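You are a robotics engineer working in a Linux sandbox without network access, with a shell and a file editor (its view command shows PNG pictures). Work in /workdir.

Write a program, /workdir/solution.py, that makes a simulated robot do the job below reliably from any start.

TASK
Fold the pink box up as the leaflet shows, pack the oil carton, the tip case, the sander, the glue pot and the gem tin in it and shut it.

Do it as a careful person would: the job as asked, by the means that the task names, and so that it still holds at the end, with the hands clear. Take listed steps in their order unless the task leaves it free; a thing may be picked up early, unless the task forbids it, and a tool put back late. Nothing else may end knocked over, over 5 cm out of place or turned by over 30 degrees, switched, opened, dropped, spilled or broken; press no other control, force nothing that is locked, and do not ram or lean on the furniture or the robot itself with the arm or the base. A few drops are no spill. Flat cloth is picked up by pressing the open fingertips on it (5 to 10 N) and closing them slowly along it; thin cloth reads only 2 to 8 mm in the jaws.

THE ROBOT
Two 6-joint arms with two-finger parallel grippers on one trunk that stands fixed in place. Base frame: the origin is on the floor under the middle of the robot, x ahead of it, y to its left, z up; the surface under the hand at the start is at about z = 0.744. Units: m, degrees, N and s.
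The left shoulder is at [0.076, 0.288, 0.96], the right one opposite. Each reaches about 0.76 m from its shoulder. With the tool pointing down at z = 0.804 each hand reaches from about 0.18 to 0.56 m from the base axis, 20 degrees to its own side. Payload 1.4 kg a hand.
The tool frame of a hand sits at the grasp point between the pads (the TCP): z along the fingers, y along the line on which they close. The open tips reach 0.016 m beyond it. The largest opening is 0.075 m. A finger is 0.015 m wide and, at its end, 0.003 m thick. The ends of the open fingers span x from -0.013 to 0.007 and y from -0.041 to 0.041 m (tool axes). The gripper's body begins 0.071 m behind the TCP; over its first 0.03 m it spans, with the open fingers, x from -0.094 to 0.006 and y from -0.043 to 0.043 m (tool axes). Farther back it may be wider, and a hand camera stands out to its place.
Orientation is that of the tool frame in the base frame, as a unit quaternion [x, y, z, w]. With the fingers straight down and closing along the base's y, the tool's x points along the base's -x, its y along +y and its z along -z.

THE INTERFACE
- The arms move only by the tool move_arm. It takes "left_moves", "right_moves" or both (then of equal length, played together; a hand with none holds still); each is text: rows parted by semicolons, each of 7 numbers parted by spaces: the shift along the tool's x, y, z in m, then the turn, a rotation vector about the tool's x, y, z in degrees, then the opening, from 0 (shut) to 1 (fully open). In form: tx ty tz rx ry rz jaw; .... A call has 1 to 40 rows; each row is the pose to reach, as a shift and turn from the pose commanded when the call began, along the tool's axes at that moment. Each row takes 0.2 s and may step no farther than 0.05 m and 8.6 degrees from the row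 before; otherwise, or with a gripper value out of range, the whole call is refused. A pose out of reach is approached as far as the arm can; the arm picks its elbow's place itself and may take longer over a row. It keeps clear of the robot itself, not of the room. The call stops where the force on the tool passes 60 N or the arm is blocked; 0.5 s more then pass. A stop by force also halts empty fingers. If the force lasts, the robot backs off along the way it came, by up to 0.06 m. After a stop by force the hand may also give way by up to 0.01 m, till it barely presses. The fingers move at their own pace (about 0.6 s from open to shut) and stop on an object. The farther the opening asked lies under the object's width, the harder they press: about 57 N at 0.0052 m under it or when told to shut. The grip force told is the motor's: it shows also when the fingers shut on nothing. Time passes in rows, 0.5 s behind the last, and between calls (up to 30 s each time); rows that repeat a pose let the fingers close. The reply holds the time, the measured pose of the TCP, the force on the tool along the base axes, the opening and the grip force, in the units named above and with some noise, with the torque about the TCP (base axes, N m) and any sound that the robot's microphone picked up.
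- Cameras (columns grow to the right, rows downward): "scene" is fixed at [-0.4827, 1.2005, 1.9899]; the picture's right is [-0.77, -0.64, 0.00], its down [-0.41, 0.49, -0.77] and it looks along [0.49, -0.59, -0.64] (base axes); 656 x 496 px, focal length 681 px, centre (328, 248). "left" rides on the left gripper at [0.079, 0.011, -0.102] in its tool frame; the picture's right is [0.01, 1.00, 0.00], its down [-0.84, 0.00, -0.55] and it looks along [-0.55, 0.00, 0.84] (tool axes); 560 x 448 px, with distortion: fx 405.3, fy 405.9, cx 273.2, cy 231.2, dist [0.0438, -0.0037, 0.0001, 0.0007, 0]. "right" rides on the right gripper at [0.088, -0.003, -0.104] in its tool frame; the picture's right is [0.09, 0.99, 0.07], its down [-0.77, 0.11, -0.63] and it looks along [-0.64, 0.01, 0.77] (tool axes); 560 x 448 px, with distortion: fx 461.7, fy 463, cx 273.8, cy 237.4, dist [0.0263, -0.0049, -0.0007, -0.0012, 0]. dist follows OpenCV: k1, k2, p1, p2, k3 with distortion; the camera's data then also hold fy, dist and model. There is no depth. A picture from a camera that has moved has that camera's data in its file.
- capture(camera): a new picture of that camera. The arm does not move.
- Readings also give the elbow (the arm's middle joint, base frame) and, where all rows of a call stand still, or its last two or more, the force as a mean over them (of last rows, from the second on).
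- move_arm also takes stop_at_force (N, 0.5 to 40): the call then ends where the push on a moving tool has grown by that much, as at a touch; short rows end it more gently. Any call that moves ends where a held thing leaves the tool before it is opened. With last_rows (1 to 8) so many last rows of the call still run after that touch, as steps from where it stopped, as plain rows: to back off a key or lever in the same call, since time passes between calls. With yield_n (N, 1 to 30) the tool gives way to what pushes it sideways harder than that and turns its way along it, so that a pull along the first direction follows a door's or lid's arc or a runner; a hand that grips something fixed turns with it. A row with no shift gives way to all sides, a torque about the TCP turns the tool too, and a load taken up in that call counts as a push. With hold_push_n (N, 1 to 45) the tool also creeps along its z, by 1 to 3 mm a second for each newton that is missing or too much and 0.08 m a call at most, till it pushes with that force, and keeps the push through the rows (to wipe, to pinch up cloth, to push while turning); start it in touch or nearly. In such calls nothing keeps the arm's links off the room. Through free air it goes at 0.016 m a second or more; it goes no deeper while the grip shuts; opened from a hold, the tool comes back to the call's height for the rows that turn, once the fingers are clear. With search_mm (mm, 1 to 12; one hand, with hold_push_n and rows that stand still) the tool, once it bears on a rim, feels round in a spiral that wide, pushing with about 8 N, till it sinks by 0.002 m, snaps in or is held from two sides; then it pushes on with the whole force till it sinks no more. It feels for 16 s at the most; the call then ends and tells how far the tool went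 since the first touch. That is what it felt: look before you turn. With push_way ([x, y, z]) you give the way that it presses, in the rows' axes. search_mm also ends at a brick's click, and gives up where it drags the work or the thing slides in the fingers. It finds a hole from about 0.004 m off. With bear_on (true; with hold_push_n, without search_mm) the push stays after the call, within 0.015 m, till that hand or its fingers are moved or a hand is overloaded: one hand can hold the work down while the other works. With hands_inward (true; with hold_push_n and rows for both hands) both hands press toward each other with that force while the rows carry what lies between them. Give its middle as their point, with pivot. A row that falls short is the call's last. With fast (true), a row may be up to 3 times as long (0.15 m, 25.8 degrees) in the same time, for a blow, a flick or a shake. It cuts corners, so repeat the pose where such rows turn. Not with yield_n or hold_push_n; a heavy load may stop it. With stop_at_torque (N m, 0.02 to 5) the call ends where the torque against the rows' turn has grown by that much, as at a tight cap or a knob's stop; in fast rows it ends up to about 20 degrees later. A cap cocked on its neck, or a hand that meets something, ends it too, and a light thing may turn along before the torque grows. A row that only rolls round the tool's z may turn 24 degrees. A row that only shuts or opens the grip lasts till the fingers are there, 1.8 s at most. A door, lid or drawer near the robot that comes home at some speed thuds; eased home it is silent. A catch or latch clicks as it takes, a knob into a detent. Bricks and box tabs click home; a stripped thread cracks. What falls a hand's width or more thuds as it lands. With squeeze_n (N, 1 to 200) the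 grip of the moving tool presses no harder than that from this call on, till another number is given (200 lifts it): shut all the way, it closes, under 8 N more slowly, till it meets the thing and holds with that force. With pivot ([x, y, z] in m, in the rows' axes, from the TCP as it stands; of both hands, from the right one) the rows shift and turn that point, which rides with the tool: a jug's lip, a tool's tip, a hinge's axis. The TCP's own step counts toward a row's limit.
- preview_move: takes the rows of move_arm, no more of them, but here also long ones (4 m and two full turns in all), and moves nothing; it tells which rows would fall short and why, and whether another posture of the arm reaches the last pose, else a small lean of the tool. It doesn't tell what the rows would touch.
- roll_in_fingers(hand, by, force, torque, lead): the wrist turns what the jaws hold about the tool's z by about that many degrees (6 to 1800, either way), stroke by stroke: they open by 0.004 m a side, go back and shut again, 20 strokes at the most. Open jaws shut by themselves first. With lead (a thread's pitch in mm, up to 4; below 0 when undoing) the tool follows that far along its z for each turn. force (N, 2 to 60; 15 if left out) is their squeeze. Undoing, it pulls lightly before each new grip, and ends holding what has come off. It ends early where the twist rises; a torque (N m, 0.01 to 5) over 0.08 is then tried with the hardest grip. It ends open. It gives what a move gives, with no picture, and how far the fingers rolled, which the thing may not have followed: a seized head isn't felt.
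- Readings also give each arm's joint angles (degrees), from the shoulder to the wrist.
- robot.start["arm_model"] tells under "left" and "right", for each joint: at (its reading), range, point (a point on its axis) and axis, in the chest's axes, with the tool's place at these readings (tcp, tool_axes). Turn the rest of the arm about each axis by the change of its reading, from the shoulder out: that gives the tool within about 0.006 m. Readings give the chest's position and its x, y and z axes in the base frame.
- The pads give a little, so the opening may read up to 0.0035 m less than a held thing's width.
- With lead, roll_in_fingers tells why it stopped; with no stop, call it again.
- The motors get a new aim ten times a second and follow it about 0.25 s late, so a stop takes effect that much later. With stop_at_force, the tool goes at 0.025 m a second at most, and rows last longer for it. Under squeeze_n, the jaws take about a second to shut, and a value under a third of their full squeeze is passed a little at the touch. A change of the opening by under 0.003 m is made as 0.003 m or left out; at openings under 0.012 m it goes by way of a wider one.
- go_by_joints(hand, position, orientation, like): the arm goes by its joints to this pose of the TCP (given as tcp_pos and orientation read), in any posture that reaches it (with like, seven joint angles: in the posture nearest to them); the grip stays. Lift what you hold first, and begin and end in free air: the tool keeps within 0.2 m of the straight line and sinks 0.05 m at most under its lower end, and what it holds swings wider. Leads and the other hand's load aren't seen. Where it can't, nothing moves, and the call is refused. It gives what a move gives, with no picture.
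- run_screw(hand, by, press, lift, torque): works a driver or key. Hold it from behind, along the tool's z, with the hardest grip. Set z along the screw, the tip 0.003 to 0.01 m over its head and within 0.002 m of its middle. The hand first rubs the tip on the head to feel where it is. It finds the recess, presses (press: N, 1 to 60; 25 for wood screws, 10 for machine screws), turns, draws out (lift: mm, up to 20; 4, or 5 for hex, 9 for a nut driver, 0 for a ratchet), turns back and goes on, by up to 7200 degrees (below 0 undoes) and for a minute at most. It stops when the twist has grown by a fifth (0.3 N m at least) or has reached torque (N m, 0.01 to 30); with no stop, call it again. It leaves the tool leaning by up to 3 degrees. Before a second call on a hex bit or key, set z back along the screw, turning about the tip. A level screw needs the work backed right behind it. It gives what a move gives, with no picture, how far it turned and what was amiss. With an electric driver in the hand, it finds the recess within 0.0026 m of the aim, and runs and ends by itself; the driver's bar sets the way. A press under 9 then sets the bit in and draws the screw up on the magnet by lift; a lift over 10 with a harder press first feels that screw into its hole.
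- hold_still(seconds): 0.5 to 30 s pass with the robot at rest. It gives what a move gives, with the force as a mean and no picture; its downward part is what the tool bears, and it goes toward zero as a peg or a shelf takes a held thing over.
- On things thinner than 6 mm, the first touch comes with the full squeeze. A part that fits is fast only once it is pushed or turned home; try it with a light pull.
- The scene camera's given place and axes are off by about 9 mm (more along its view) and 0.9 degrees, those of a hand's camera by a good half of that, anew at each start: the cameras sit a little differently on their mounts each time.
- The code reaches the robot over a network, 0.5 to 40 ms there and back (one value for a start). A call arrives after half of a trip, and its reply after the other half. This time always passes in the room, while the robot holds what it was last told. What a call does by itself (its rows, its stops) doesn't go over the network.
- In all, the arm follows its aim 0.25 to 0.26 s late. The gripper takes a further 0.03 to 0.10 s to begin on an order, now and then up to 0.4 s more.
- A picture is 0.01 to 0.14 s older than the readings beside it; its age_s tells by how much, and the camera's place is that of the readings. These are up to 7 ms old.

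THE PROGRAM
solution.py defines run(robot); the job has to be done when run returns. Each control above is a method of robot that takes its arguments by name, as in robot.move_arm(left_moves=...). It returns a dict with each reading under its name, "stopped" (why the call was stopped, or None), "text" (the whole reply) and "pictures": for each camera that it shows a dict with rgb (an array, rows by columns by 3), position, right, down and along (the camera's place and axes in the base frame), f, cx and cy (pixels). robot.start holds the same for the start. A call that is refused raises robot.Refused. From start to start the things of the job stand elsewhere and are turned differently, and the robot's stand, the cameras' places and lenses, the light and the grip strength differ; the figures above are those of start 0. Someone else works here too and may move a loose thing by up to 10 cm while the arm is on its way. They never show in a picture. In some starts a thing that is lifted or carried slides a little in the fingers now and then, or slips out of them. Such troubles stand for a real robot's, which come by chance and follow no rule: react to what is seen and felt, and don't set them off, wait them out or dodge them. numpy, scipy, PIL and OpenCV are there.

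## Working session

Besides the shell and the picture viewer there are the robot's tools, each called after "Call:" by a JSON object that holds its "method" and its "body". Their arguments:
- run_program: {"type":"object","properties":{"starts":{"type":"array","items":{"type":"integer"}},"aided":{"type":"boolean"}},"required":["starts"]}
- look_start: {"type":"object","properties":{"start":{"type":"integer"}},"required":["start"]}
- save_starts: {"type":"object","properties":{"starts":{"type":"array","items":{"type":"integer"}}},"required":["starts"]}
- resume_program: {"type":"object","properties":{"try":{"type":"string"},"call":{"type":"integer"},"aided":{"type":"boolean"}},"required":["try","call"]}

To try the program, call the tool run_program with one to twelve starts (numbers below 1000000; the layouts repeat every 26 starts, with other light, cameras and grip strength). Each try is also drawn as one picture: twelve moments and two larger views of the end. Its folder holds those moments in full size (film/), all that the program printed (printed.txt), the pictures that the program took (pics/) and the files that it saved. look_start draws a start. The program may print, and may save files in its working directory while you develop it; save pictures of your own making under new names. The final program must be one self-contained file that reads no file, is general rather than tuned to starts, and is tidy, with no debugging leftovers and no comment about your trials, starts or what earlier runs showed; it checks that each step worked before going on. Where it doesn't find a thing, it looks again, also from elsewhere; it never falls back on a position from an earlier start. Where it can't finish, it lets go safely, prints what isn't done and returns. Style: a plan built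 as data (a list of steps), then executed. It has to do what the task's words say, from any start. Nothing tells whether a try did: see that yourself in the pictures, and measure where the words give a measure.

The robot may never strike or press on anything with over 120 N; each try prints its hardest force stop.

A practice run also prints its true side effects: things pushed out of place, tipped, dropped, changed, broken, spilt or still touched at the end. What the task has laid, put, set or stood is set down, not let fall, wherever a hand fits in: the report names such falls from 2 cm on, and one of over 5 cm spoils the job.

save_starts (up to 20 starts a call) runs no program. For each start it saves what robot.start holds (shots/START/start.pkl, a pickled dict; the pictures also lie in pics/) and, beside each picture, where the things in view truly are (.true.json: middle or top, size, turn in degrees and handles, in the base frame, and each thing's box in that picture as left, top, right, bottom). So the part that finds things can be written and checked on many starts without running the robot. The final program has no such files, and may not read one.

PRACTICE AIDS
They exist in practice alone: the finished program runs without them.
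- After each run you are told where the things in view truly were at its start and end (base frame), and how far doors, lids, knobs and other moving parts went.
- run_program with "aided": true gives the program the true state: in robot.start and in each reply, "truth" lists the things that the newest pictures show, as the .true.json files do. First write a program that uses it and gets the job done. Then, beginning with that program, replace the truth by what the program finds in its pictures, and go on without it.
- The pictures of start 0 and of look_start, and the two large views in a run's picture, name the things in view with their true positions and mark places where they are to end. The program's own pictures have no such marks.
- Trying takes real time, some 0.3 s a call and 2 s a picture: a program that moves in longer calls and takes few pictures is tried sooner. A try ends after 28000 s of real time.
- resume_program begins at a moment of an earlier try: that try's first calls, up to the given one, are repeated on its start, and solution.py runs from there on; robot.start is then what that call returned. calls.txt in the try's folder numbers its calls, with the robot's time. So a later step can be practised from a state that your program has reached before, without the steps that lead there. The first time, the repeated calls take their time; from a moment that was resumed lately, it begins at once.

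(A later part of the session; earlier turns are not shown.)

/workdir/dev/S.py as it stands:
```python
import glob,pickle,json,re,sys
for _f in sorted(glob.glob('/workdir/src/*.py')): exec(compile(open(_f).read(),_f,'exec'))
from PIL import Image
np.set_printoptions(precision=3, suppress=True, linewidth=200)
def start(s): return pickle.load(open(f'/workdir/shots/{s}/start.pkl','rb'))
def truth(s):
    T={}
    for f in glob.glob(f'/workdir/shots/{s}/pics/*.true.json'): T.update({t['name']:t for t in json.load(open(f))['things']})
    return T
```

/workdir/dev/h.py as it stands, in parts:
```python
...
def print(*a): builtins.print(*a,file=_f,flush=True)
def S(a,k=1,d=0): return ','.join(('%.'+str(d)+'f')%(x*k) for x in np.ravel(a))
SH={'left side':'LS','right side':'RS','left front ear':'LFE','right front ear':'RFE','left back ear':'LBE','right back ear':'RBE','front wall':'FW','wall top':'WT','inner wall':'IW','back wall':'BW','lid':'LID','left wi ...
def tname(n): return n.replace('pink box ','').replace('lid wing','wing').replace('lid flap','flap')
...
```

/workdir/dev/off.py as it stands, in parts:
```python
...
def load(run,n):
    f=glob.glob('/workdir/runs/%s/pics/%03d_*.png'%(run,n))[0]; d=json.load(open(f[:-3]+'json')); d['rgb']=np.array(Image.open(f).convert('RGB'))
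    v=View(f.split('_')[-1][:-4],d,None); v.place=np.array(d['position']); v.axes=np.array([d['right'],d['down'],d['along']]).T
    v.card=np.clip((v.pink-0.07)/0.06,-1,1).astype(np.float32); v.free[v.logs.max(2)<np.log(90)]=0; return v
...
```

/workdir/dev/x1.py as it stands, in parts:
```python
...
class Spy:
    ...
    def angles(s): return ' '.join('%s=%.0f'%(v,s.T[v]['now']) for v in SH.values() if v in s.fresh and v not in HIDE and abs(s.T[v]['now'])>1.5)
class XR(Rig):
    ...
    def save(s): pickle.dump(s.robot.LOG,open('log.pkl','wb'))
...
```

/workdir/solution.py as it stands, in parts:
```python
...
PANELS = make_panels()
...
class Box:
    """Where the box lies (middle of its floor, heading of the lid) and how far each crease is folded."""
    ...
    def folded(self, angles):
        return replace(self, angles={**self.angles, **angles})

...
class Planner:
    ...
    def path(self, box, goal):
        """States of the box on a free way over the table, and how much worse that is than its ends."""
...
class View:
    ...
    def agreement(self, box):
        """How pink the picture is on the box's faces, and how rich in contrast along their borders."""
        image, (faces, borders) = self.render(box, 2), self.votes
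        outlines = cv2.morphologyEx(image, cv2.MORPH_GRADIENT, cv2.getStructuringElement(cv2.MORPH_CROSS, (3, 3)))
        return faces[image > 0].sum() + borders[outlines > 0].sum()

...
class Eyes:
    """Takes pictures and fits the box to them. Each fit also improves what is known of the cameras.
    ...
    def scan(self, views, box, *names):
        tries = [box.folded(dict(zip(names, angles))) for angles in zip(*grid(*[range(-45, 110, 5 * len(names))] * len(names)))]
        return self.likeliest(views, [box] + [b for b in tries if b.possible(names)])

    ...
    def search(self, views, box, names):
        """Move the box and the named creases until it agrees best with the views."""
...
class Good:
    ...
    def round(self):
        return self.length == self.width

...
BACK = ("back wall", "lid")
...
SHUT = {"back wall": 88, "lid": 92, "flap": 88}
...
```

View /workdir/tmp/a.png

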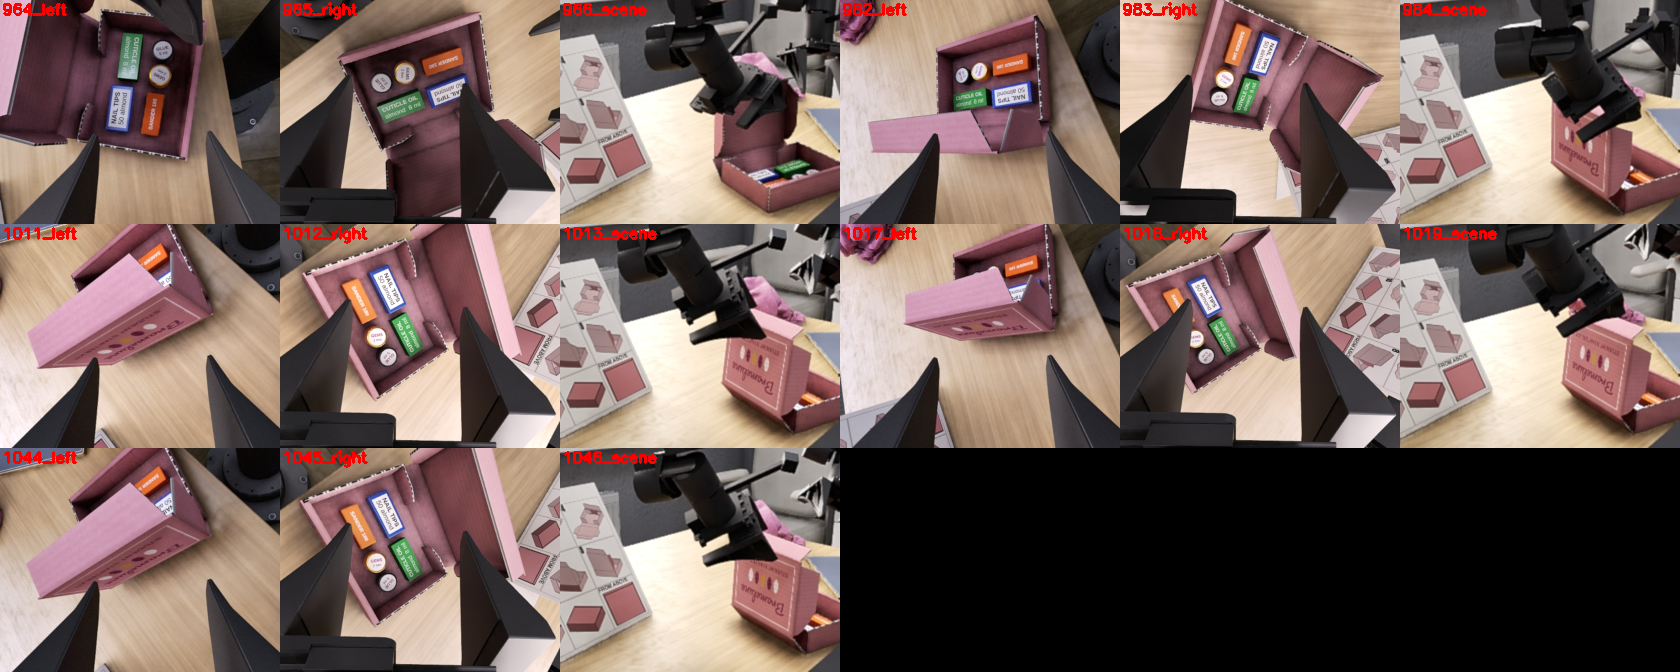

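```bash
cd /workdir && sed -n 786,800p solution.py; cat src/d_box.py | head -150; cat dev/off.py; ls runs/178_start264/ ; cat runs/178_start264/pics/1524_left.json | head -c 900; ls runs/178_start264/pics | grep 1524
```

```text
    def agreement(self, box):
        """How pink the picture is on the box's faces, and how rich in contrast along their borders."""
        image, (faces, borders) = self.render(box, 2), self.votes
        outlines = cv2.morphologyEx(image, cv2.MORPH_GRADIENT, cv2.getStructuringElement(cv2.MORPH_CROSS, (3, 3)))
        return faces[image > 0].sum() + borders[outlines > 0].sum()

    def edges(self, box):
        """The box's edge points that should show: panel names, flat coordinates, and normals in the picture."""
        image, found = self.render(box), []
        for number, (name, panel) in enumerate(PANELS.items(), 1):
            flat, out = panel.border[0] + self.face(box, name), panel.border[1]
            at, beyond, along = self.pixels(box.place(name, [flat, flat + out / 1000, flat + np.cross(out, Z) / 1000]))
            normals = unit(along - at) @ [[0, 1], [-1, 0]]
            normals *= np.sign(((beyond - at) * normals).sum(1, keepdims=True))
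            shows = (self.sample(image, at - 2 * normals) == number) & (self.sample(self.free, at) > 0)


def mirrored(outline):
    return [(u, -v) for u, v in outline[::-1]]


def make_panels():
    """The blank's panels: parent, a point of the crease, the way out from it, and the outline.

    Flat coordinates: u toward the lid, v to the left, from the middle of the floor."""
    across = {
        "floor": (None, 0, 1, [(76.7, 96.5), (-76.5, 96.5)]),
        "front wall": ("floor", -76.5, -1, [(-76.5, 96.5), (-124.5, 96.5)]),
        "wall top": ("front wall", -124.5, -1, [(-124.5, 94.5), (-131.2, 94.5)]),
        "inner wall": ("wall top", -131.2, -1, [(-131.2, 94), (-179, 92), (-179, 70), (-182, 68),
                                                (-182, 39), (-179, 37)]),
        "back wall": ("floor", 76.7, 1, [(125, 96.5), (76.7, 96.5)]),
        "lid": ("back wall", 125, 1, [(268, 93), (125, 93)]),
        "flap": ("lid", 268, 1, [(306, 75.5), (268, 86)]),
    }
    panels = {name: (parent, u * X, way * X, half + mirrored(half))
              for name, (parent, u, way, half) in across.items()}
    paired = {
        "side": ("floor", 96.5 * Y, Y, [(73.3, 96.5), (73.3, 145), (-73.3, 145), (-73.3, 96.5)]),
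        "front ear": ("side", -73.3 * X, -X, [(-73.3, 99.5), (-73.3, 143), (-116, 143), (-134, 133), (-134, 99.5)]),
        "back ear": ("side", 73.3 * X, X, [(128, 99.5), (128, 132.5), (110, 143), (73.3, 143), (73.3, 99.5)]),
        "wing": ("lid", 93 * Y, Y, [(260, 93), (244, 131.5), (174, 131.5), (150, 119.5), (135, 107), (130, 93)]),
    }
    for hand, sign in SIGN.items():
        flip = np.array([1, sign, 1])
        for name, (parent, crease, way, outline) in paired.items():
            panels[f"{hand} {name}"] = (f"{hand} {parent}" if parent in paired else parent, crease * flip,
                                        way * flip, outline if sign > 0 else mirrored(outline))
    return {name: Panel(parent, crease / 1000, way, np.pad(outline, ((0, 0), (0, 1))) / 1000)
            for name, (parent, crease, way, outline) in panels.items()}


@dataclass
class Panel:
    parent: str
    crease: np.ndarray
    way: np.ndarray
    outline: np.ndarray

    @cached_property
    def hinge(self):
        return np.cross(self.way, Z)

    @cached_property
    def border(self):
        """Points along the outline, and the way out of the panel at each."""
        points, ways = [], []
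        for a, b in zip(self.outline, np.roll(self.outline, -1, 0)):
            count = int(np.linalg.norm(b - a) / 0.005)
            points += [a + (b - a) * (k + 0.5) / count for k in range(count)]
            ways += [unit(np.cross(b - a, Z))] * count
        return np.array(points), np.array(ways)


def cut_edges(name):
    """Both ends of each of a panel's edges that is no crease, and the way out of the panel there."""
    ends = np.stack([PANELS[name].outline, np.roll(PANELS[name].outline, -1, 0)], 1)
    for other, panel in PANELS.items():
        if name in (other, panel.parent):
            ends = ends[np.abs((ends - panel.crease) @ panel.way).max(1) > 0.001]
    return ends, np.cross(ends[:, 1] - ends[:, 0], Z)


PANELS = make_panels()
CUTS = {name: cut_edges(name) for name in PANELS}
CARD = 0.003


@dataclass
class Block:
    """A cuboid, given by a frame and two opposite corners in it."""

    turn: np.ndarray
    shift: np.ndarray
    low: np.ndarray
    high: np.ndarray

    def distance(self, points):
        local = self.turn.T @ points.reshape(-1, 3).T - (self.shift @ self.turn + (self.low + self.high) / 2)[:, None]
        beyond = np.maximum(np.abs(local) - (self.high - self.low)[:, None] / 2, 0)
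        return np.sqrt((beyond * beyond).sum(0)).reshape(points.shape[:-1])


@dataclass
class Box:
    """Where the box lies (middle of its floor, heading of the lid) and how far each crease is folded."""

    origin: np.ndarray
    turn: float
    angles: dict = field(default_factory=lambda: dict.fromkeys(PANELS, 0.0))

    def folded(self, angles):
        return replace(self, angles={**self.angles, **angles})

    @cached_property
    def frames(self):
        """Turn and shift that take each panel's flat coordinates to the base frame."""
        frames = {"floor": (rot(Z, self.turn), self.origin)}
        for name, panel in list(PANELS.items())[1:]:
            turn, shift = frames[panel.parent]
            after = turn @ cv2.Rodrigues(panel.hinge * np.radians(self.angles[name]))[0]
            frames[name] = after, shift + (turn - after) @ panel.crease
        return frames

    def frame(self, name):
        return self.frames[name]

    def nudged(self, by, names):
        """The box shifted along x and y, turned, and folded further at the named creases."""
        return Box(self.origin + [by[0], by[1], 0], self.turn + by[2],
                   {**self.angles, **{name: self.angles[name] + more for name, more in zip(names, by[3:])}})

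    def possible(self, names):
        return all((-45 if "ear" in name else -8) < self.angles[name] < (93 if name in ("front wall", *BACK) else 110)
                   for name in names)

    @property
    def standing(self):
        return [side for side in HANDS if self.angles[side + " side"] > 60]

    def moved(self, x, y, turn):
        return replace(self, origin=np.array([x, y, self.origin[2]]), turn=turn)

    @cached_property
    def rim(self):
        """Points along all its edges."""
        return np.vstack([self.place(name, panel.border[0][::3]) for name, panel in PANELS.items()])

    def place(self, name, flat):
        turn, shift = self.frame(name)
        return np.asarray(flat) @ turn.T + shift

    def slab(self, name):
        outline = PANELS[name].outline
        return Block(*self.frame(name), outline.min(0) - CARD / 2 * Z, outline.max(0) + CARD / 2 * Z)
"""offline: python3 dev/off.py RUN_START n n n (number of the left picture of a triple) : box pose by the pictures' own camera data"""
import sys,json,glob,numpy as np
from PIL import Image
exec(''.join(open(f).read() for f in sorted(glob.glob('/workdir/src/*.py'))))
def load(run,n):
    f=glob.glob('/workdir/runs/%s/pics/%03d_*.png'%(run,n))[0]; d=json.load(open(f[:-3]+'json')); d['rgb']=np.array(Image.open(f).convert('RGB'))
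    v=View(f.split('_')[-1][:-4],d,None); v.place=np.array(d['position']); v.axes=np.array([d['right'],d['down'],d['along']]).T
    v.card=np.clip((v.pink-0.07)/0.06,-1,1).astype(np.float32); v.free[v.logs.max(2)<np.log(90)]=0; return v
if __name__=='__main__':
  for n in map(int,sys.argv[2:]):
    vs=[load(sys.argv[1],n+k) for k in range(3)]
    b=Box(np.array([.33,.03,float(__import__('os').environ.get('ZT',.745))]),-20,{**dict.fromkeys(PANELS,90.),'floor':0,'back wall':45,'lid':42,'flap':66})
    e=Eyes.__new__(Eyes); b=e.search(vs,e.relocate(vs,b),BACK)
    print(n,(b.origin[:2]*1000).round(),round(b.turn),[b.angles[k] for k in BACK],[(v.place*1000).round() for v in vs[:2]])
calls.txt
film
film.png
pics
printed.txt
solution.py
{"position": [0.2515, 0.3324, 1.052], "right": [0.4358, 0.8553, -0.2802], "down": [0.7325, -0.1561, 0.6626], "along": [0.523, -0.4941, -0.6945], "f": 379.4, "cx": 277.3, "cy": 224.9, "fy": 378.8, "dist": [0.0195, -0.0025, 0.0001, 0.0003, 0], "model": "radial", "age_s": 0.021}1524_left.json
1524_left.png
```

```bash
cd /workdir; python3 - <<'E'
import glob,numpy as np,cv2
from PIL import Image
T=[]
for s in (281,259,260,261,262,263,264,265,266,267,268,280):
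    d=f'runs/178_start{s}'
    holds=[l for l in open(d+'/calls.txt') if 'hold_still' in l]
    print(s,len(holds),end='; ')
    for cam in ('left','right'):
        f=max(glob.glob(d+f'/pics/*_{cam}.png'),key=lambda f:int(f.split('/')[-1].split('_')[0]))
        im=cv2.resize(np.array(Image.open(f).convert('RGB')),None,fx=.55,fy=.55,interpolation=cv2.INTER_AREA)
        cv2.putText(im,f'{s} {cam}',(2,16),0,.6,(255,0,0),2);T.append(im)
Image.fromarray(np.vstack([np.hstack(T[k:k+6]) for k in range(0,24,6)])).save('tmp/a.png')
E
grep -n "open(\|\.save\|pickle\|imwrite\|truth\|start [0-9]" solution.py; grep -n "print(" solution.py; cmp solution.py runs/178_start268/solution.py && echo identical
```

```text
281 15; 259 14; 260 14; 261 14; 262 14; 263 14; 264 20; 265 14; 266 14; 267 14; 268 14; 280 32; 2302:            print(f"{step.subject}: {trouble}")
2312:            print("Not done:", "; ".join(f"{step.title} {step.subject}" for step in PLAN[number:]))
2314:    print("The box is folded, packed and shut.")
identical
```

View /workdir/tmp/a.png

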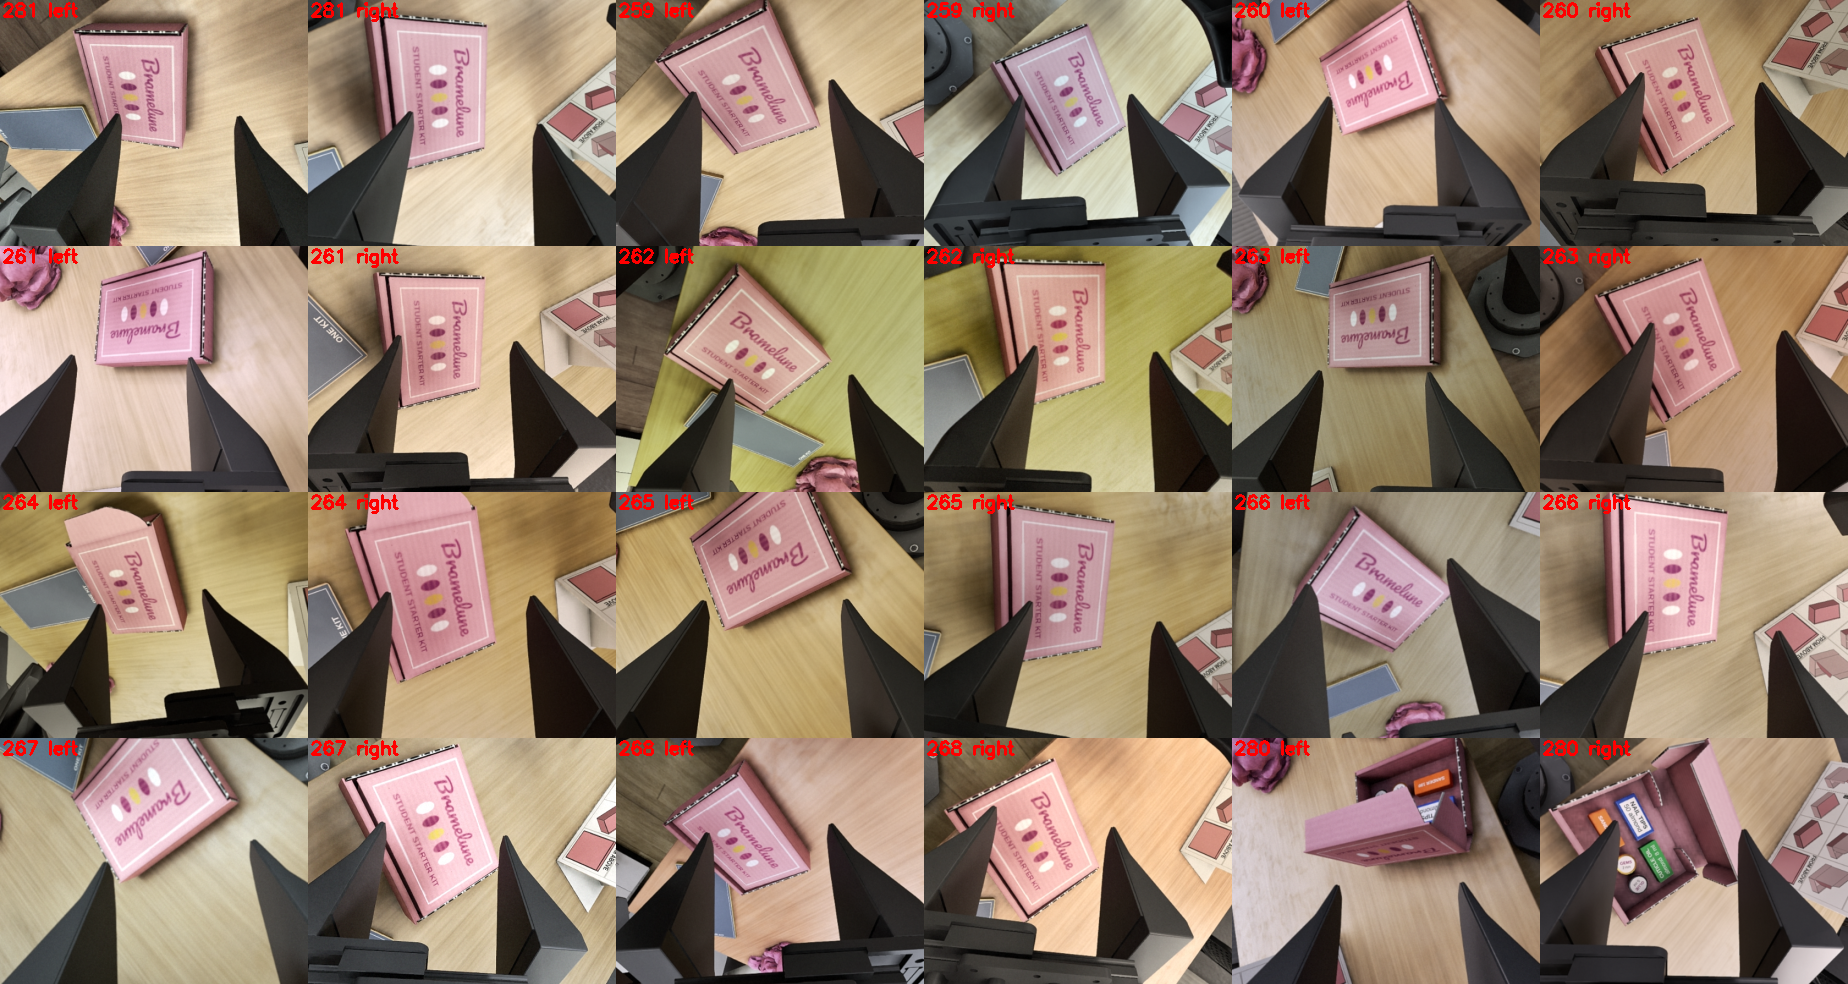

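```bash
cd /workdir && cat > tmp/w.py <<'E'
import sys
sys.argv=sys.argv; sys.path.insert(0,'dev')
import off; from off import *
import glob
W=('left wing','right wing')
def est(run,n,xy,turn,z,ang):
    vs=[load(run,n+k) for k in range(3)]
    b=Box(np.array([*xy,z]),turn+90,{**dict.fromkeys(PANELS,90.),'floor':0,**ang})
    e=Eyes.__new__(Eyes); return e,vs,b
import json
T=[]
for run,ns in (('178_start280',(982,1017,1249)),('178_start264',(1378,1413,1470))):
    for n in ns:
        for k in (0,1):
            f=glob.glob(f'runs/{run}/pics/{n+k}_*.png')[0]; im=cv2.resize(np.array(Image.open(f).convert('RGB')),None,fx=.75,fy=.75); cv2.putText(im,run[-3:]+' '+f.split('/')[-1],(2,16),0,.6,(255,0,0),2); T.append(im)
Image.fromarray(np.vstack([np.hstack(T[k:k+2]+T[k+6:k+8]) for k in (0,2,4)])).save('tmp/a.png')
ends={281:(.35,.098,-19,.748),259:(.37,.101,-21,.751),260:(.371,.098,-20,.746),261:(.382,.12,-19,.737),262:(.362,.116,-21,.741),263:(.362,.122,-21,.749),264:(.375,.133,-11,.734),265:(.37,.101,-20,.742),266:(.358,.1,-20,.749),267:(.355,.09,-18,.743),268:(.368,.177,-9,.749)}
for s,(x,y,t,z) in ends.items():
    run=f'178_start{s}'; n=max(int(f.split('/')[-1].split('_')[0]) for f in glob.glob(f'runs/{run}/pics/*_left.png'))
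    e,vs,b=est(run,n,(x,y),t,z,SHUT)
    b=e.search(vs,b,BACK)
    print(s,[e.scan(vs,b,w).angles[w] for w in W],[round(sum(v.agreement(b.folded({w:0}))-v.agreement(b) for v in vs)) for w in W],flush=True)
E
time python3 tmp/w.py; grep -n "shunned" solution.py; grep -n "^def crimp_tab" -A32 solution.py; grep -n "^def roll_tab" -A28 solution.py; grep -n "^def swung" -A10 solution.py; grep -n "^def fold_flap" -A22 solution.py; grep -n "^BACK\|^COVER\|^FRONT" solution.py; cat dev/dry.py; cat dev/ed.py
```

```text
281 [np.int64(105), 90.0] [-2373, -1650]
259 [np.int64(100), 90.0] [-3137, -1795]
260 [np.int64(105), 90.0] [-2733, -1516]
261 [np.int64(80), np.int64(55)] [-2593, -1064]
262 [np.int64(105), 90.0] [-1557, -1702]
263 [np.int64(80), 90.0] [-2370, -1912]
264 [np.int64(50), np.int64(55)] [283, -1226]
265 [np.int64(100), 90.0] [-2552, -1898]
266 [90.0, 90.0] [-1178, -2199]
267 [np.int64(80), 90.0] [-1516, -1967]
268 [np.int64(95), np.int64(70)] [-3249, -1595]
571:        self.shunned = []  # hands and joint angles with which a move has come to grief
599:        cost += sum(np.exp(-(((q[0] - joints) / 35) ** 2).sum(1)) for hand, joints in self.shunned if hand == stroke.hand)
1583:        self.planner.shunned += self.begun
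2295:    job.planner.shunned.clear()
1733:def crimp_tab(job, name, draft, seconds, station):
1734-    """Pinch a half-folded tab flat on its parent, so that it springs back to square."""
1735-    with job.holding(draft, station) as (hand, way, _):
1736-        job.rig.move({hand: way[:3]}, 0.06)
1737-        job.rig.move({hand: way[3:-5]}, 0.06, 2 * seconds)
1738-        job.rig.move({hand: replace(way[-5], jaw=0)}, rows=4 + 5 * seconds)
1739-        both = 0.0033 < job.rig.gap(hand) < 0.007
1740-        job.rig.move({hand: way[-4:]}, rows=2)
1741-    if not both:
1742-        raise Failed(f"the {name} has escaped the pinch")
1743-    job.box = job.box.folded({name: 90})
1744-    job.look()
1745-    return True
1746-
1747-
1748-def fold_ear(job, name):
1749-    """The side is kept from leaning in, or the ear would catch in the floor's crease."""
1750-    rows = [(12, 14, 0, 0), (12, 14, 0, 0), (0, 12, 1, 0), (0, 6, 1.5, 0), (0, 4, 1.8, 0),
1751-            (0, 0, 0.8, 0), (0, 2, 0, 0), (0, 3, 0, 0), (5, 12, 0, 0), (5, 12, 0, 0)]
1752-    side, station = PANELS[name].parent, (0.45, 0.07, 0)
1753-
1754-    def draft(box, hand):
1755-        now = min(box.angles[name], 80)
1756-        boxes = [box.folded({name: angle, side: upright}) for angle, upright in zip(
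1757-            (now, now, (now + 95) / 2, 95, 125, 150, 140, 110, 80, 80), [85] * 6 + [92] * 4)]
1758-        return boxes, [crimping(hand, boxes, tab_grip(name), rows, 0.7), pinning(OTHER[hand], box, len(rows), 15, MIDDLE)]
1759-
1760-    if job.box.angles[side] > 91:
1761-        roll_tab(job, side, 78, station)
1762-        job.look(name)
1763-    if job.box.angles[name] < 28:
1764-        roll_tab(job, name, 70, station)
1765-        job.look()
1713:def roll_tab(job, name, peak, station, leans=(0, 0)):
1714-    """Take a tab by its faces and turn it about its crease; the lid may lean at the peak and at the end."""
1715-    now, rest = job.box.angles[name], 83 if name in SIDES else 0.58 * peak + 2
1716-    angles = [now] * 2 + [*np.linspace(now, peak, 5), (peak + rest) / 2] + [rest] * 3
1717-    leans = [0, 0, *np.linspace(0, leans[0], 5), np.mean(leans)] + [leans[1]] * 3
1718-
1719-    def draft(box, hand):
1720-        boxes = swung(box, name, angles, leans)
1721-        stroke = gripping(hand, boxes, tab_grip(name), [0.45] * 2 + [0] * 7 + [0.4] * 2)
1722-        return boxes, [taut(stroke, boxes, np.minimum(leans, 0) / -7), pinning(OTHER[hand], box, len(boxes), 15, MIDDLE)]
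1723-
1724-    with job.holding(draft, station) as (hand, way, _):
1725-        job.rig.move({hand: way[:3]}, rows=4)
1726-        job.expect(hand, 0.001, 0.0035, "the fingers missed the " + name)
1727-        job.rig.move({hand: way[3:7]}, 0.06, 4)
1728-        job.rig.wait(peak / 16)
1729-        job.rig.move({hand: way[7:]}, rows=3)
1730-    job.box = job.box.folded({name: rest})
1731-
1732-
1733-def crimp_tab(job, name, draft, seconds, station):
1734-    """Pinch a half-folded tab flat on its parent, so that it springs back to square."""
1735-    with job.holding(draft, station) as (hand, way, _):
1736-        job.rig.move({hand: way[:3]}, 0.06)
1737-        job.rig.move({hand: way[3:-5]}, 0.06, 2 * seconds)
1738-        job.rig.move({hand: replace(way[-5], jaw=0)}, rows=4 + 5 * seconds)
1739-        both = 0.0033 < job.rig.gap(hand) < 0.007
1740-        job.rig.move({hand: way[-4:]}, rows=2)
1741-    if not both:
1708:def swung(box, name, angles, leans):
1709-    """States of the box with a tab at these angles, and the lid leaning forward by so much more."""
1710-    return [box.folded({name: angle}).nudged([0, 0, 0, 0.65 * lean, 0.35 * lean], BACK) for angle, lean in zip(angles, leans)]
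1711-
1712-
1713-def roll_tab(job, name, peak, station, leans=(0, 0)):
1714-    """Take a tab by its faces and turn it about its crease; the lid may lean at the peak and at the end."""
1715-    now, rest = job.box.angles[name], 83 if name in SIDES else 0.58 * peak + 2
1716-    angles = [now] * 2 + [*np.linspace(now, peak, 5), (peak + rest) / 2] + [rest] * 3
1717-    leans = [0, 0, *np.linspace(0, leans[0], 5), np.mean(leans)] + [leans[1]] * 3
1718-
1930:def fold_flap(job, name):
1931-    roll_tab(job, name, 115, (0.39, 0.1, 5), (58 - sum(job.box.angles[crease] for crease in BACK), 0))
1932-    job.look(*COVER)
1933-    return job.box.angles[name] > 45
1934-
1935-
1936-GOODS = tuple(LOOKS)
1937-HELD = 0.011, 0.045  # least and greatest opening of fingers that hold one
1938-# Places on the floor (mm) that leave room for the fingers, the wings and the flap, and the things that they suit best.
1939-CUBOID_SLOTS = {(29, -43, 0): GOODS[:2], (29, 40, 0): GOODS[:2], (-21, 45, 0): GOODS[2:3]}
1940-TIN_SLOTS = {(-21, -13, 0): GOODS[3:], (-21, -57, 0): GOODS[3:]}
1941-
1942-
1943-def free_slots(job, name):
1944-    """The slots that are free for a thing, each moved a little away from what has come to lie too near."""
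1945-    good = job.goods[name]
1946-    slots = TIN_SLOTS if good.round else CUBOID_SLOTS
1947-    nudges = np.c_[tuple(grid(range(-16, 17, 2), range(-16, 17, 2), (0,)))]
1948-    places = (np.array(list(slots))[:, None] + nudges) / 1000 + CARD / 2 * Z
1949-    half = np.array([good.width + 0.012, good.length, GOOD]) / 2
1950-    rooms = [([0.064, 0.089, 1] - abs(places) - half).min(2)]
1951-    rooms += [(abs(places - other.origin) - np.ptp(other.corners, axis=0) / 2 - half).max(2) for other in job.packed.values()]
1952-    costs = shortfall(np.array(rooms), 0.008).sum(0) + ((nudges / 40) ** 2).sum(1)
1209:FRONT = ("front wall", "wall top", "inner wall")
1210:BACK = ("back wall", "lid")
1211:FRONT_EARS = ("left front ear", "right front ear")
1212:COVER = (*BACK, "flap")
"""kinematic dry run: python3 dev/dry.py START.. ; perfect robot and eyes"""
import os,sys; os.environ['OMP_NUM_THREADS']=os.environ['OPENBLAS_NUM_THREADS']='1'
exec(open('/workdir/dev/S.py').read()); import time
class Fake:
    class Refused(Exception): pass
    def __init__(s,n): s.start=start(n); s.r={k:v for k,v in s.start.items()}; s.r.update(stopped=None,text='click')
    def move_arm(s,**kw):
        s.r=dict(s.r)
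        for h in HANDS:
            rows=kw[h+'_moves'].split(';'); v=np.array(rows[-1].split(),float); R=Rotation.from_quat(s.r[h+'_orientation'])
            s.r[h+'_tcp_pos']=s.r[h+'_tcp_pos']+R.apply(v[:3]); s.r[h+'_orientation']=(R*Rotation.from_rotvec(np.radians(v[3:6]))).as_quat(); s.r[h+'_gripper_width']=max(v[6]*.075,.0034)
        s.r['t']+=.2*len(rows)+.5; return s.r
    def hold_still(s,seconds): s.r['t']+=seconds; return s.r
    def preview_move(s,**kw): return {'text':''}
    def capture(s,camera): return s.start
def S(a,k=1,d=0): return ','.join(('%.'+str(d)+'f')%(x*k) for x in np.ravel(a))
_h=open('/workdir/dev/h.py').read(); exec(_h[_h.index('def plain('):_h.index('class Spy')])
def world(n):
    j=Job(Fake(n)); j.T=truth(n); W=fancy(pickle.load(open('/workdir/dev/worlds.pkl','rb'))[n]); j.adopt(W['box'],1)
    j.planner.obstacles,j.planner.edge=W['obst'],W['edge']; j.achieved.add('blank'); return j
def look(j,*names):
    for k in names:
        if k.endswith('side') and j.box.angles[k]<20: j.box=j.box.folded({k:40})
Job.look=look; Job.glance=look
OUT=[]; _e=Job.engage; _s=Job.shift; _r=Planner.ranking; _st=Job.stand
def ranking(p,*a):
    p.n=getattr(p,'n',0)+1; p.c=9
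    for r in _r(p,*a): p.c=r[0]; yield r
def engage(j,c): OUT.append('%s%.1f'%(list(c[2] or '-')[0][0],c[0])); return _e(j,c)
def shift(j,g): OUT.append('[%s,%.0f'%(S(g.origin[:2],100),g.turn)); _s(j,g); OUT[-1]+=']'
Planner.ranking,Job.engage,Job.shift=ranking,engage,shift
def why(j,boxes,strokes):
    c,ways=next(j.planner.ranking(boxes,strokes)); B={}; P=j.planner; print('cost %.2f'%c)
    for s in strokes:
        h=s.hand; arm=j.rig.arm[h]; out=[]; B[h]=[]
        for a,box in zip(ways[h],boxes):
            q,room=arm.inverse(*a.pose); bl=arm.balls(q,a.jaw); B[h].append(bl); cl=P.clearance(bl,box,s.touches); J=np.minimum(q-arm.limits[:,0],arm.limits[:,1]-q)
            out.append((room,J.argmin()+1 if abs(J.min()-room)<1e-6 else 0,cl.min()*1000,cl.argmin(),1000*min((k.distance(bl)-Arm.RADII).min() for k in P.BODY)))
        o=np.array(out); i,k,m=o[:,0].argmin(),o[:,2].argmin(),o[:,4].argmin()
        print('   ',h,'z',S(ways[h][1].axes[:,2],1,1),'x',S(ways[h][1].axes[:,0],1,1),'room %.0f J%d @%d'%(o[i,0],o[i,1],i),'clear %.0f ball%d @%d'%(o[k,2],o[k,3],k),'body %.0f @%d'%(o[m,4],m))
    if len(B)>1: g=P.gap(*map(np.array,B.values())); print('    gap %.0f @%d'%(g.min()*1000,g.argmin()))
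    return ways
def dry(n):
    j=world(n); t=time.time(); OUT.clear()
    for step in [s for s in PLAN[1:] if s.subject not in GOODS]:
        OUT.append('|'+''.join(w[0] for w in step.subject.upper().split()))
        try:
            for _ in range(4 if 'side' in step.subject else 1): step.attempt(j,step.subject)
        except Failed as e: OUT.append('FAIL'); j.box=j.box.folded({'back wall':49,'lid':44} if step.subject=='back wall' else dict.fromkeys(FRONT if step.subject=='front wall' else [step.subject],88))
        j.achieved.add(step.subject)
    print(n,*OUT,'n%d cpu%.0f t%.0f mb%d'%(j.planner.n,time.time()-t,j.rig.reply['t'],__import__('resource').getrusage(0).ru_maxrss/1000),flush=True)
if __name__=='__main__' and sys.argv[0].endswith('dry.py'):
    import multiprocessing as mp; mp.Pool(2).map(dry,list(map(int,sys.argv[1:])),1)
def sub(f,a,b):
    import glob; f=glob.glob('/workdir/src/'+f+'_*.py')[0] if len(f)==1 else f
    s=open(f).read(); assert s.count(a)==1,(f,a,s.count(a)); open(f,'w').write(s.replace(a,b))
def redef(f,name,new):
    import glob,re; f=glob.glob('/workdir/src/'+f+'_*.py')[0] if len(f)==1 else f
    s=open(f).read(); m=re.search(r'^( *)(def|class) '+name+r'\b',s,re.M); ind=len(m[1])
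    e=re.compile(r'\n+(?= {0,%d}\S)'%ind).search(s,m.end()); j=e.start() if e else len(s.rstrip('\n'))
    open(f,'w').write(s[:m.start()]+new.strip('\n')+s[j:] if new else s[:m.start()].rstrip('\n')+s[j:])
real	0m12.638s
user	0m12.375s
sys	0m0.292s
```

View /workdir/tmp/a.png

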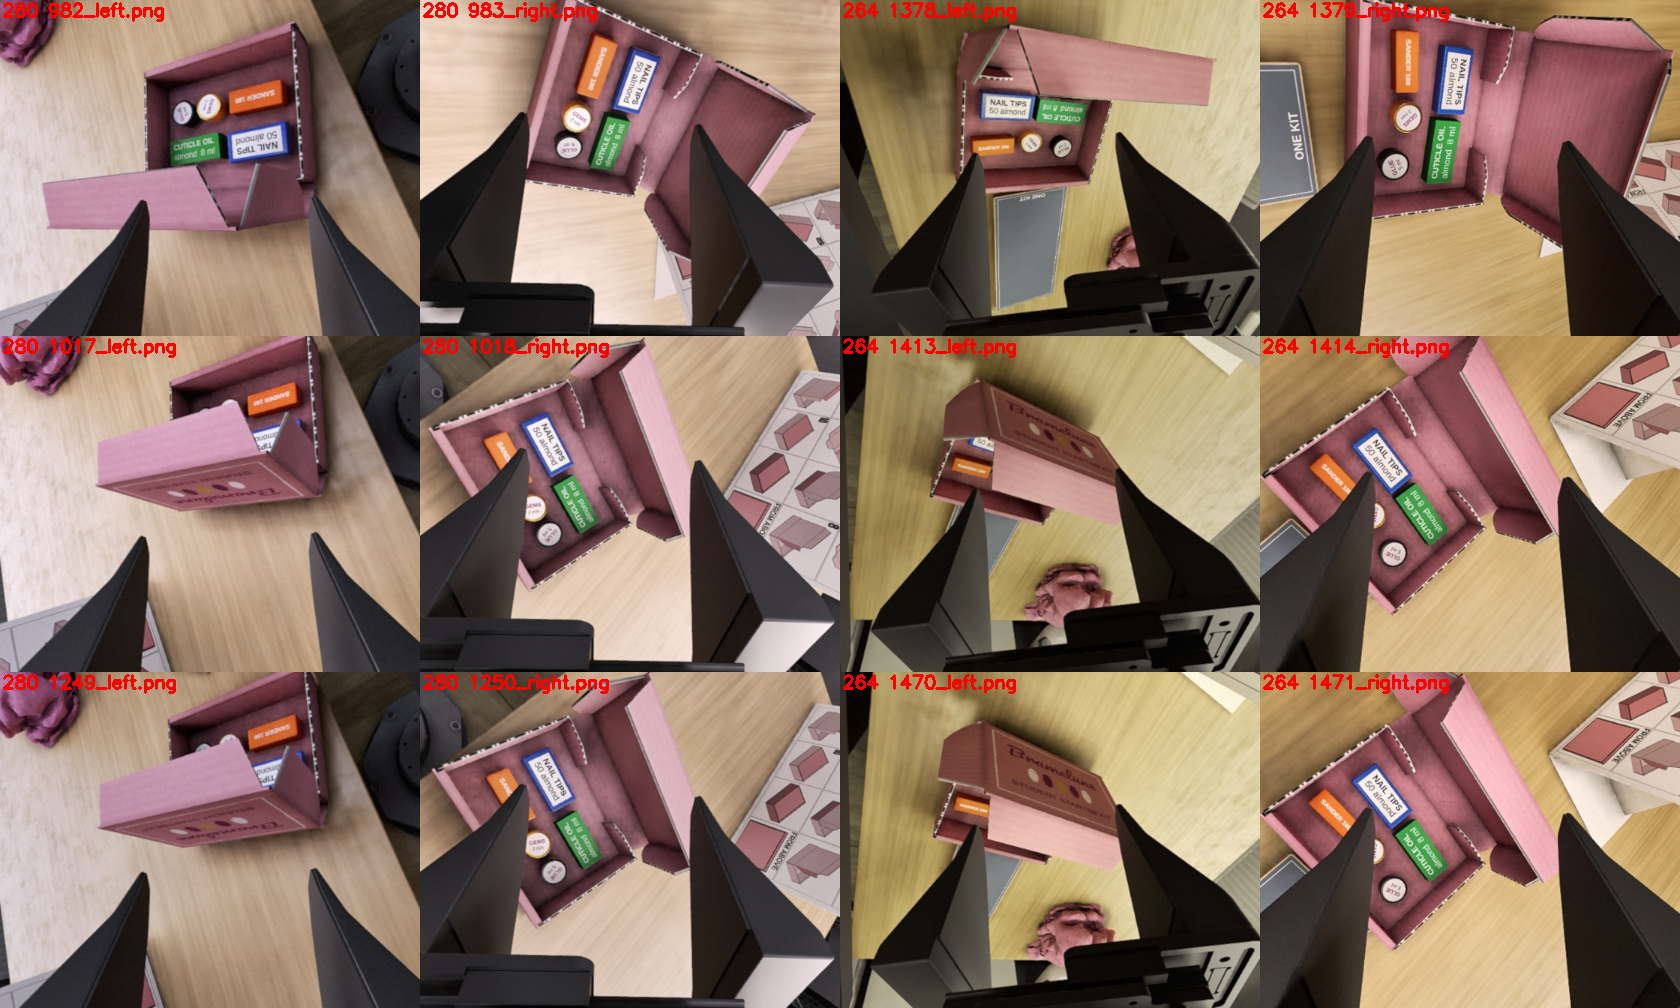

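```bash
cd /workdir && python3 - <<'E'
import glob,numpy as np,cv2
from PIL import Image
T=[]
for s,lo,hi in ((280,560,860),(264,860,1200)):
    fs=sorted(glob.glob(f'runs/178_start{s}/pics/*_right.png'),key=lambda f:int(f.split('/')[-1].split('_')[0]))
    fs=[f for f in fs if lo<int(f.split('/')[-1].split('_')[0])<hi]
    for f in [fs[int(k)] for k in np.linspace(0,len(fs)-1,24)]:
        im=cv2.resize(np.array(Image.open(f).convert('RGB')),None,fx=.42,fy=.42,interpolation=cv2.INTER_AREA)
        cv2.putText(im,f'{s} '+f.split('/')[-1].split('_')[0],(2,16),0,.55,(255,0,0),2);T.append(im)
Image.fromarray(np.vstack([np.hstack(T[k:k+8]) for k in range(0,48,8)])).save('tmp/a.png')
E
grep -n "^def propping" -A16 solution.py; grep -n "^def pinning" -A16 solution.py; grep -n "^def pack" -A45 solution.py
```

```text
1305:def propping(hand, box, leant, count, weight):
1306-    """Pin the floor from where the gripper's body stops the lid, once that leans as in the second state."""
1307-    stroke = pinning(hand, box, count, weight, [(0, v, 0) for v in (0, 30, -30)])
1308-    (turn, shift), back, (tcp, axes) = leant.frame("lid"), box.frame("floor")[0][:, 0], stroke.aims[-1].pose
1309-    balls = (tcp[:, None] + Arm.GRIPPER[:, :3] @ np.swapaxes(axes, 1, 2) - shift) @ turn
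1310-    room = np.where(balls[..., 0] < 0.275, balls[..., 2] - Arm.GRIPPER[:, 3], 1).min(1) / -(back @ turn[:, 2])
1311-    return replace(stroke, aims=[replace(aim, at=aim.at + np.outer(room, back)) for aim in stroke.aims], boxes=[box] * count,
1312-                   cost=stroke.cost + ((room - 0.06) / 0.08) ** 2 + 100 * (room > 0.064))
1313-
1314-
1315-def sliding(hand, boxes):
1316-    """Open fingertips press on the flat blank and take it along."""
1317-    azimuth, tilt, roll = grid(range(-180, 180, 10), (0, 10, 20, 30, 45), (0, 180))
1318-    force = 4.5 * unit(boxes[-1].origin - boxes[0].origin) - 12 * Z
1319-    aims = [Aim(box.place("floor", [0.04, 0, CARD / 2]), attitude(azimuth, tilt, roll), 1, force) for box in boxes]
1320-    aims[2] = replace(aims[2], force=force * Z)
1321-    for k, height in ((0, 0.07), (1, 0.012), (-2, 0.012), (-1, 0.07)):
1285:def pinning(hand, box, count, weight, spots, panel="floor"):
1286-    """Press down on a level panel with shut fingertips."""
1287-    spot, lean, yaw = grid(range(len(spots)), range(len(LEANS)), range(-180, 180, 30))
1288-    aim = Aim(box.place(panel, np.array(spots) / 1000)[spot] + CARD / 2 * Z, leaning(lean, yaw), 0, -weight * Z)
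1289-    aims = [aim.shifted(0.07 * Z), aim.shifted(0.012 * Z), replace(aim, force=-3 * Z)] + [aim] * (count - 3)
1290-    below = [name for name in PANELS if box.frame(name)[0][2, 2] > 0.96 or panel == "lid"]
1291-    return Stroke(hand, aims, 0.3 * (LEANS[lean, 1] / 100) ** 2, tuple(below))
1292-
1293-
1294-def seating(hand, box):
1295-    """Press on the double wall's inner edge, with the fingertips' ends lying across it."""
1296-    stroke = pinning(hand, box, 4, 32, [(-132, SIGN[hand] * v, 0) for v in (40, 60, 80)], "wall top")
1297-    askew = stroke.aims[0].axes[..., 1] @ box.frame("floor")[0][:, 0]
1298-    return replace(stroke, cost=4 * stroke.cost + 3 * askew ** 2, touches=LOCKED)
1299-
1300-
1301-def staying(hand, aim, count, touches):
1408:def packing(hand, good, box, slots):
1409-    """Pick a thing up, lift it over the walls and lower it into one of these slots."""
1410-    pick = picking(hand, good)
1411-    index, slot, flip, tilt = grid(range(len(pick.cost)), range(len(slots)), (0, 180), (0, -10, 10))
1412-    aims, frame = [aim.pick(index) for aim in pick.aims], rot(Z, box.turn)
1413-    grasp = aims[-1]
1414-    turn = rot(Z, flip - heading(grasp.axes[..., 1].T))
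1415-    held = np.einsum("nij,nj->ni", turn, grasp.at - 0.005 * grasp.axes[..., 0] - good.origin) * (1 - X)
1416-    laid = Aim(box.place("floor", slots[slot] + held), frame @ turn @ grasp.axes @ rot(Y, tilt),
1417-               (good.width + 0.012) / OPENING, point=grasp.point)
1418-    aims += [backed(grasp, 0.085), laid.shifted(0.08 * Z), laid.shifted(0.025 * Z), laid]
1419-    return replace(pick, aims=aims, cost=pick.cost[index] + (tilt / 18) ** 2)
1420-
1421-
1422-def raking(hand, name, good, by, cost):
1423-    """Shut fingertips come down behind a thing and draw it along."""
1424-    azimuth, tilt, roll = grid(range(-60, 61, 10), range(10, 61, 5), range(-90, 91, 15))
1425-    behind = ((good.origin - good.corners) @ unit(by)).max() + 0.026
1426-    aim = Aim(good.origin - behind * unit(by) + 0.008 * Z, attitude(heading(-by) + azimuth, tilt, roll))
1427-    end = aim.shifted(by + 0.008 * unit(by))
1428-    return Stroke(hand, [backed(aim.shifted(0.03 * Z), 0.04), aim.shifted(0.02 * Z), aim, end, end.shifted(0.05 * Z)],
1429-                  cost + (tilt / 60) ** 2 + (azimuth / 150) ** 2, ("board", name))
1430-
1431-
1432-def viewing(hand, mount, target, azimuth, count=1, dip=60):
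1433-    """The hand's camera looks down at a target, toward an azimuth if it can."""
1434-    lean, yaw, distance = grid(range(len(LEANS)), range(-180, 180, 20), (0.3, 0.35, 0.4))
1435-    axes = leaning(lean, yaw)
1436-    sight = axes @ mount[1] @ unit(Z - 0.15 * Y)
1437-    cost = ((sight - attitude(azimuth, 90 - dip)[:, 2]) ** 2).sum(1) + abs(distance - 0.35)
1438-    return Stroke(hand, [Aim(target - sight * distance[:, None], axes, 1, point=mount[0])] * count, cost, margin=0.04)
1439-
1440-
1441-class Job:
1442-    """What is known of the work, and the doings that all steps share."""
1443-
1444-    def __init__(self, robot):
1445-        self.rig = Rig(robot)
1446-        self.eyes, self.planner = Eyes(self.rig), Planner(self.rig)
1447-        self.box = Box(np.array([0.4, 0.15, TABLE]), 0)  # where to look first
1448-        self.goods = {}  # where each thing to pack was last seen
1449-        self.unseen = {}  # where a close look has failed to show a thing
1450-        self.lost = set()  # things that a whole search has failed to find
1451-        self.carried = set()  # things that a hand has held, and that may so be in the box
1452-        self.tidied = Counter()  # how often a hand has gone for a thing that lay in the box, but too near a wall
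1453-        self.packed = {}  # where each packed thing lies, in the box's own axes
--
2137:def pack(job, name):
2138-    """A thing that is hard to get at waits for the easier ones, or is raked to a better place."""
2139-    tick_off(job)
2140-    for missing in (other for other in GOODS if other not in job.goods | job.packed):
2141-        with suppress(Failed):
2142-            seek(job, missing)
2143-    if name not in job.packed and job.goods:
2144-        efforts = {other: effort(job, good) for other, good in job.goods.items()}
2145-        first = name if efforts.get(name, 1) < 0.7 else min(efforts, key=efforts.get)
2146-        if efforts[first] < 0.7 or inside(job, job.goods[first]) or not rake(job, first):
2147-            stow(job, first)
2148-    return name in job.packed
2149-
2150-
2151-SHUT = {"back wall": 88, "lid": 92, "flap": 88}
2152-
2153-
2154-def on_lid(opening, along, above=0, push=(0, 0), gap=45, slant=30):
2155-    """The inner fingertip on the lid, at a distance from its crease; the outer one hangs before the flap."""
2156-    back, down = rot(Z, -opening)[:2, 0], -rot(Z, -opening)[:2, 1]
2157-    return Row((153.2, 48.3) - along * back - (above + 1.5) * down, slant - opening, gap, push @ np.array([back, down]), 1)
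2158-
2159-
2160-def tuck_draft(box, hand):
2161-    """One hand swings the lid over and then backs the box up. The other stops the box from sliding,
2162-    then takes the lid over and tucks the flap in."""
2163-    def swing(angles, push=0, off=4, along=25):
2164-        place, normal = riding(angles, [48.3, along], off)
2165-        return Row(place, max(42, 124 - sum(angles)), 0, push * normal)
2166-
2167-    def stop(place, push=0):
2168-        return Row(place, 42, 0, (push, 0))
2169-
2170-    wall, lid, flap = (box.angles[name] for name in COVER)
2171-    over, ajar = swing((90, 76), 1.5, along=80), min(180 - wall - lid, 21)
2172-    moments = [  # back wall, lid and flap; the hand behind; the hand in front
2173-        ((wall, lid, flap), swing((wall, lid), off=40, along=50), stop((-45, 75))),
2174-        ((wall, lid, flap), swing((wall, lid), off=15, along=35), stop((-15, 25))),
2175-        ((wall, lid, flap), swing((wall, lid), along=30), stop((-4, 25))),
2176-        ((65, 47, flap), swing((65, 47), 2), stop((-4, 25), 1)),
2177-        ((80, 53, flap), swing((80, 53), 3.5), stop((-4, 25), 1.5)),
2178-        ((90, 66, flap), swing((90, 64), 5.5), stop((-4, 25), 1.5)),
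2179-        ((90, 72, flap), swing((90, 79), 2.5, along=80), stop((-4, 22), 2)),
2180-        ((90, 70, flap), over, stop((-40, 60))),
2181-        ((90, 70, flap), over, on_lid(23, 150, 45, slant=40)),
2182-        ((90, 70, flap), over, on_lid(23, 126, 20, slant=35)),
```

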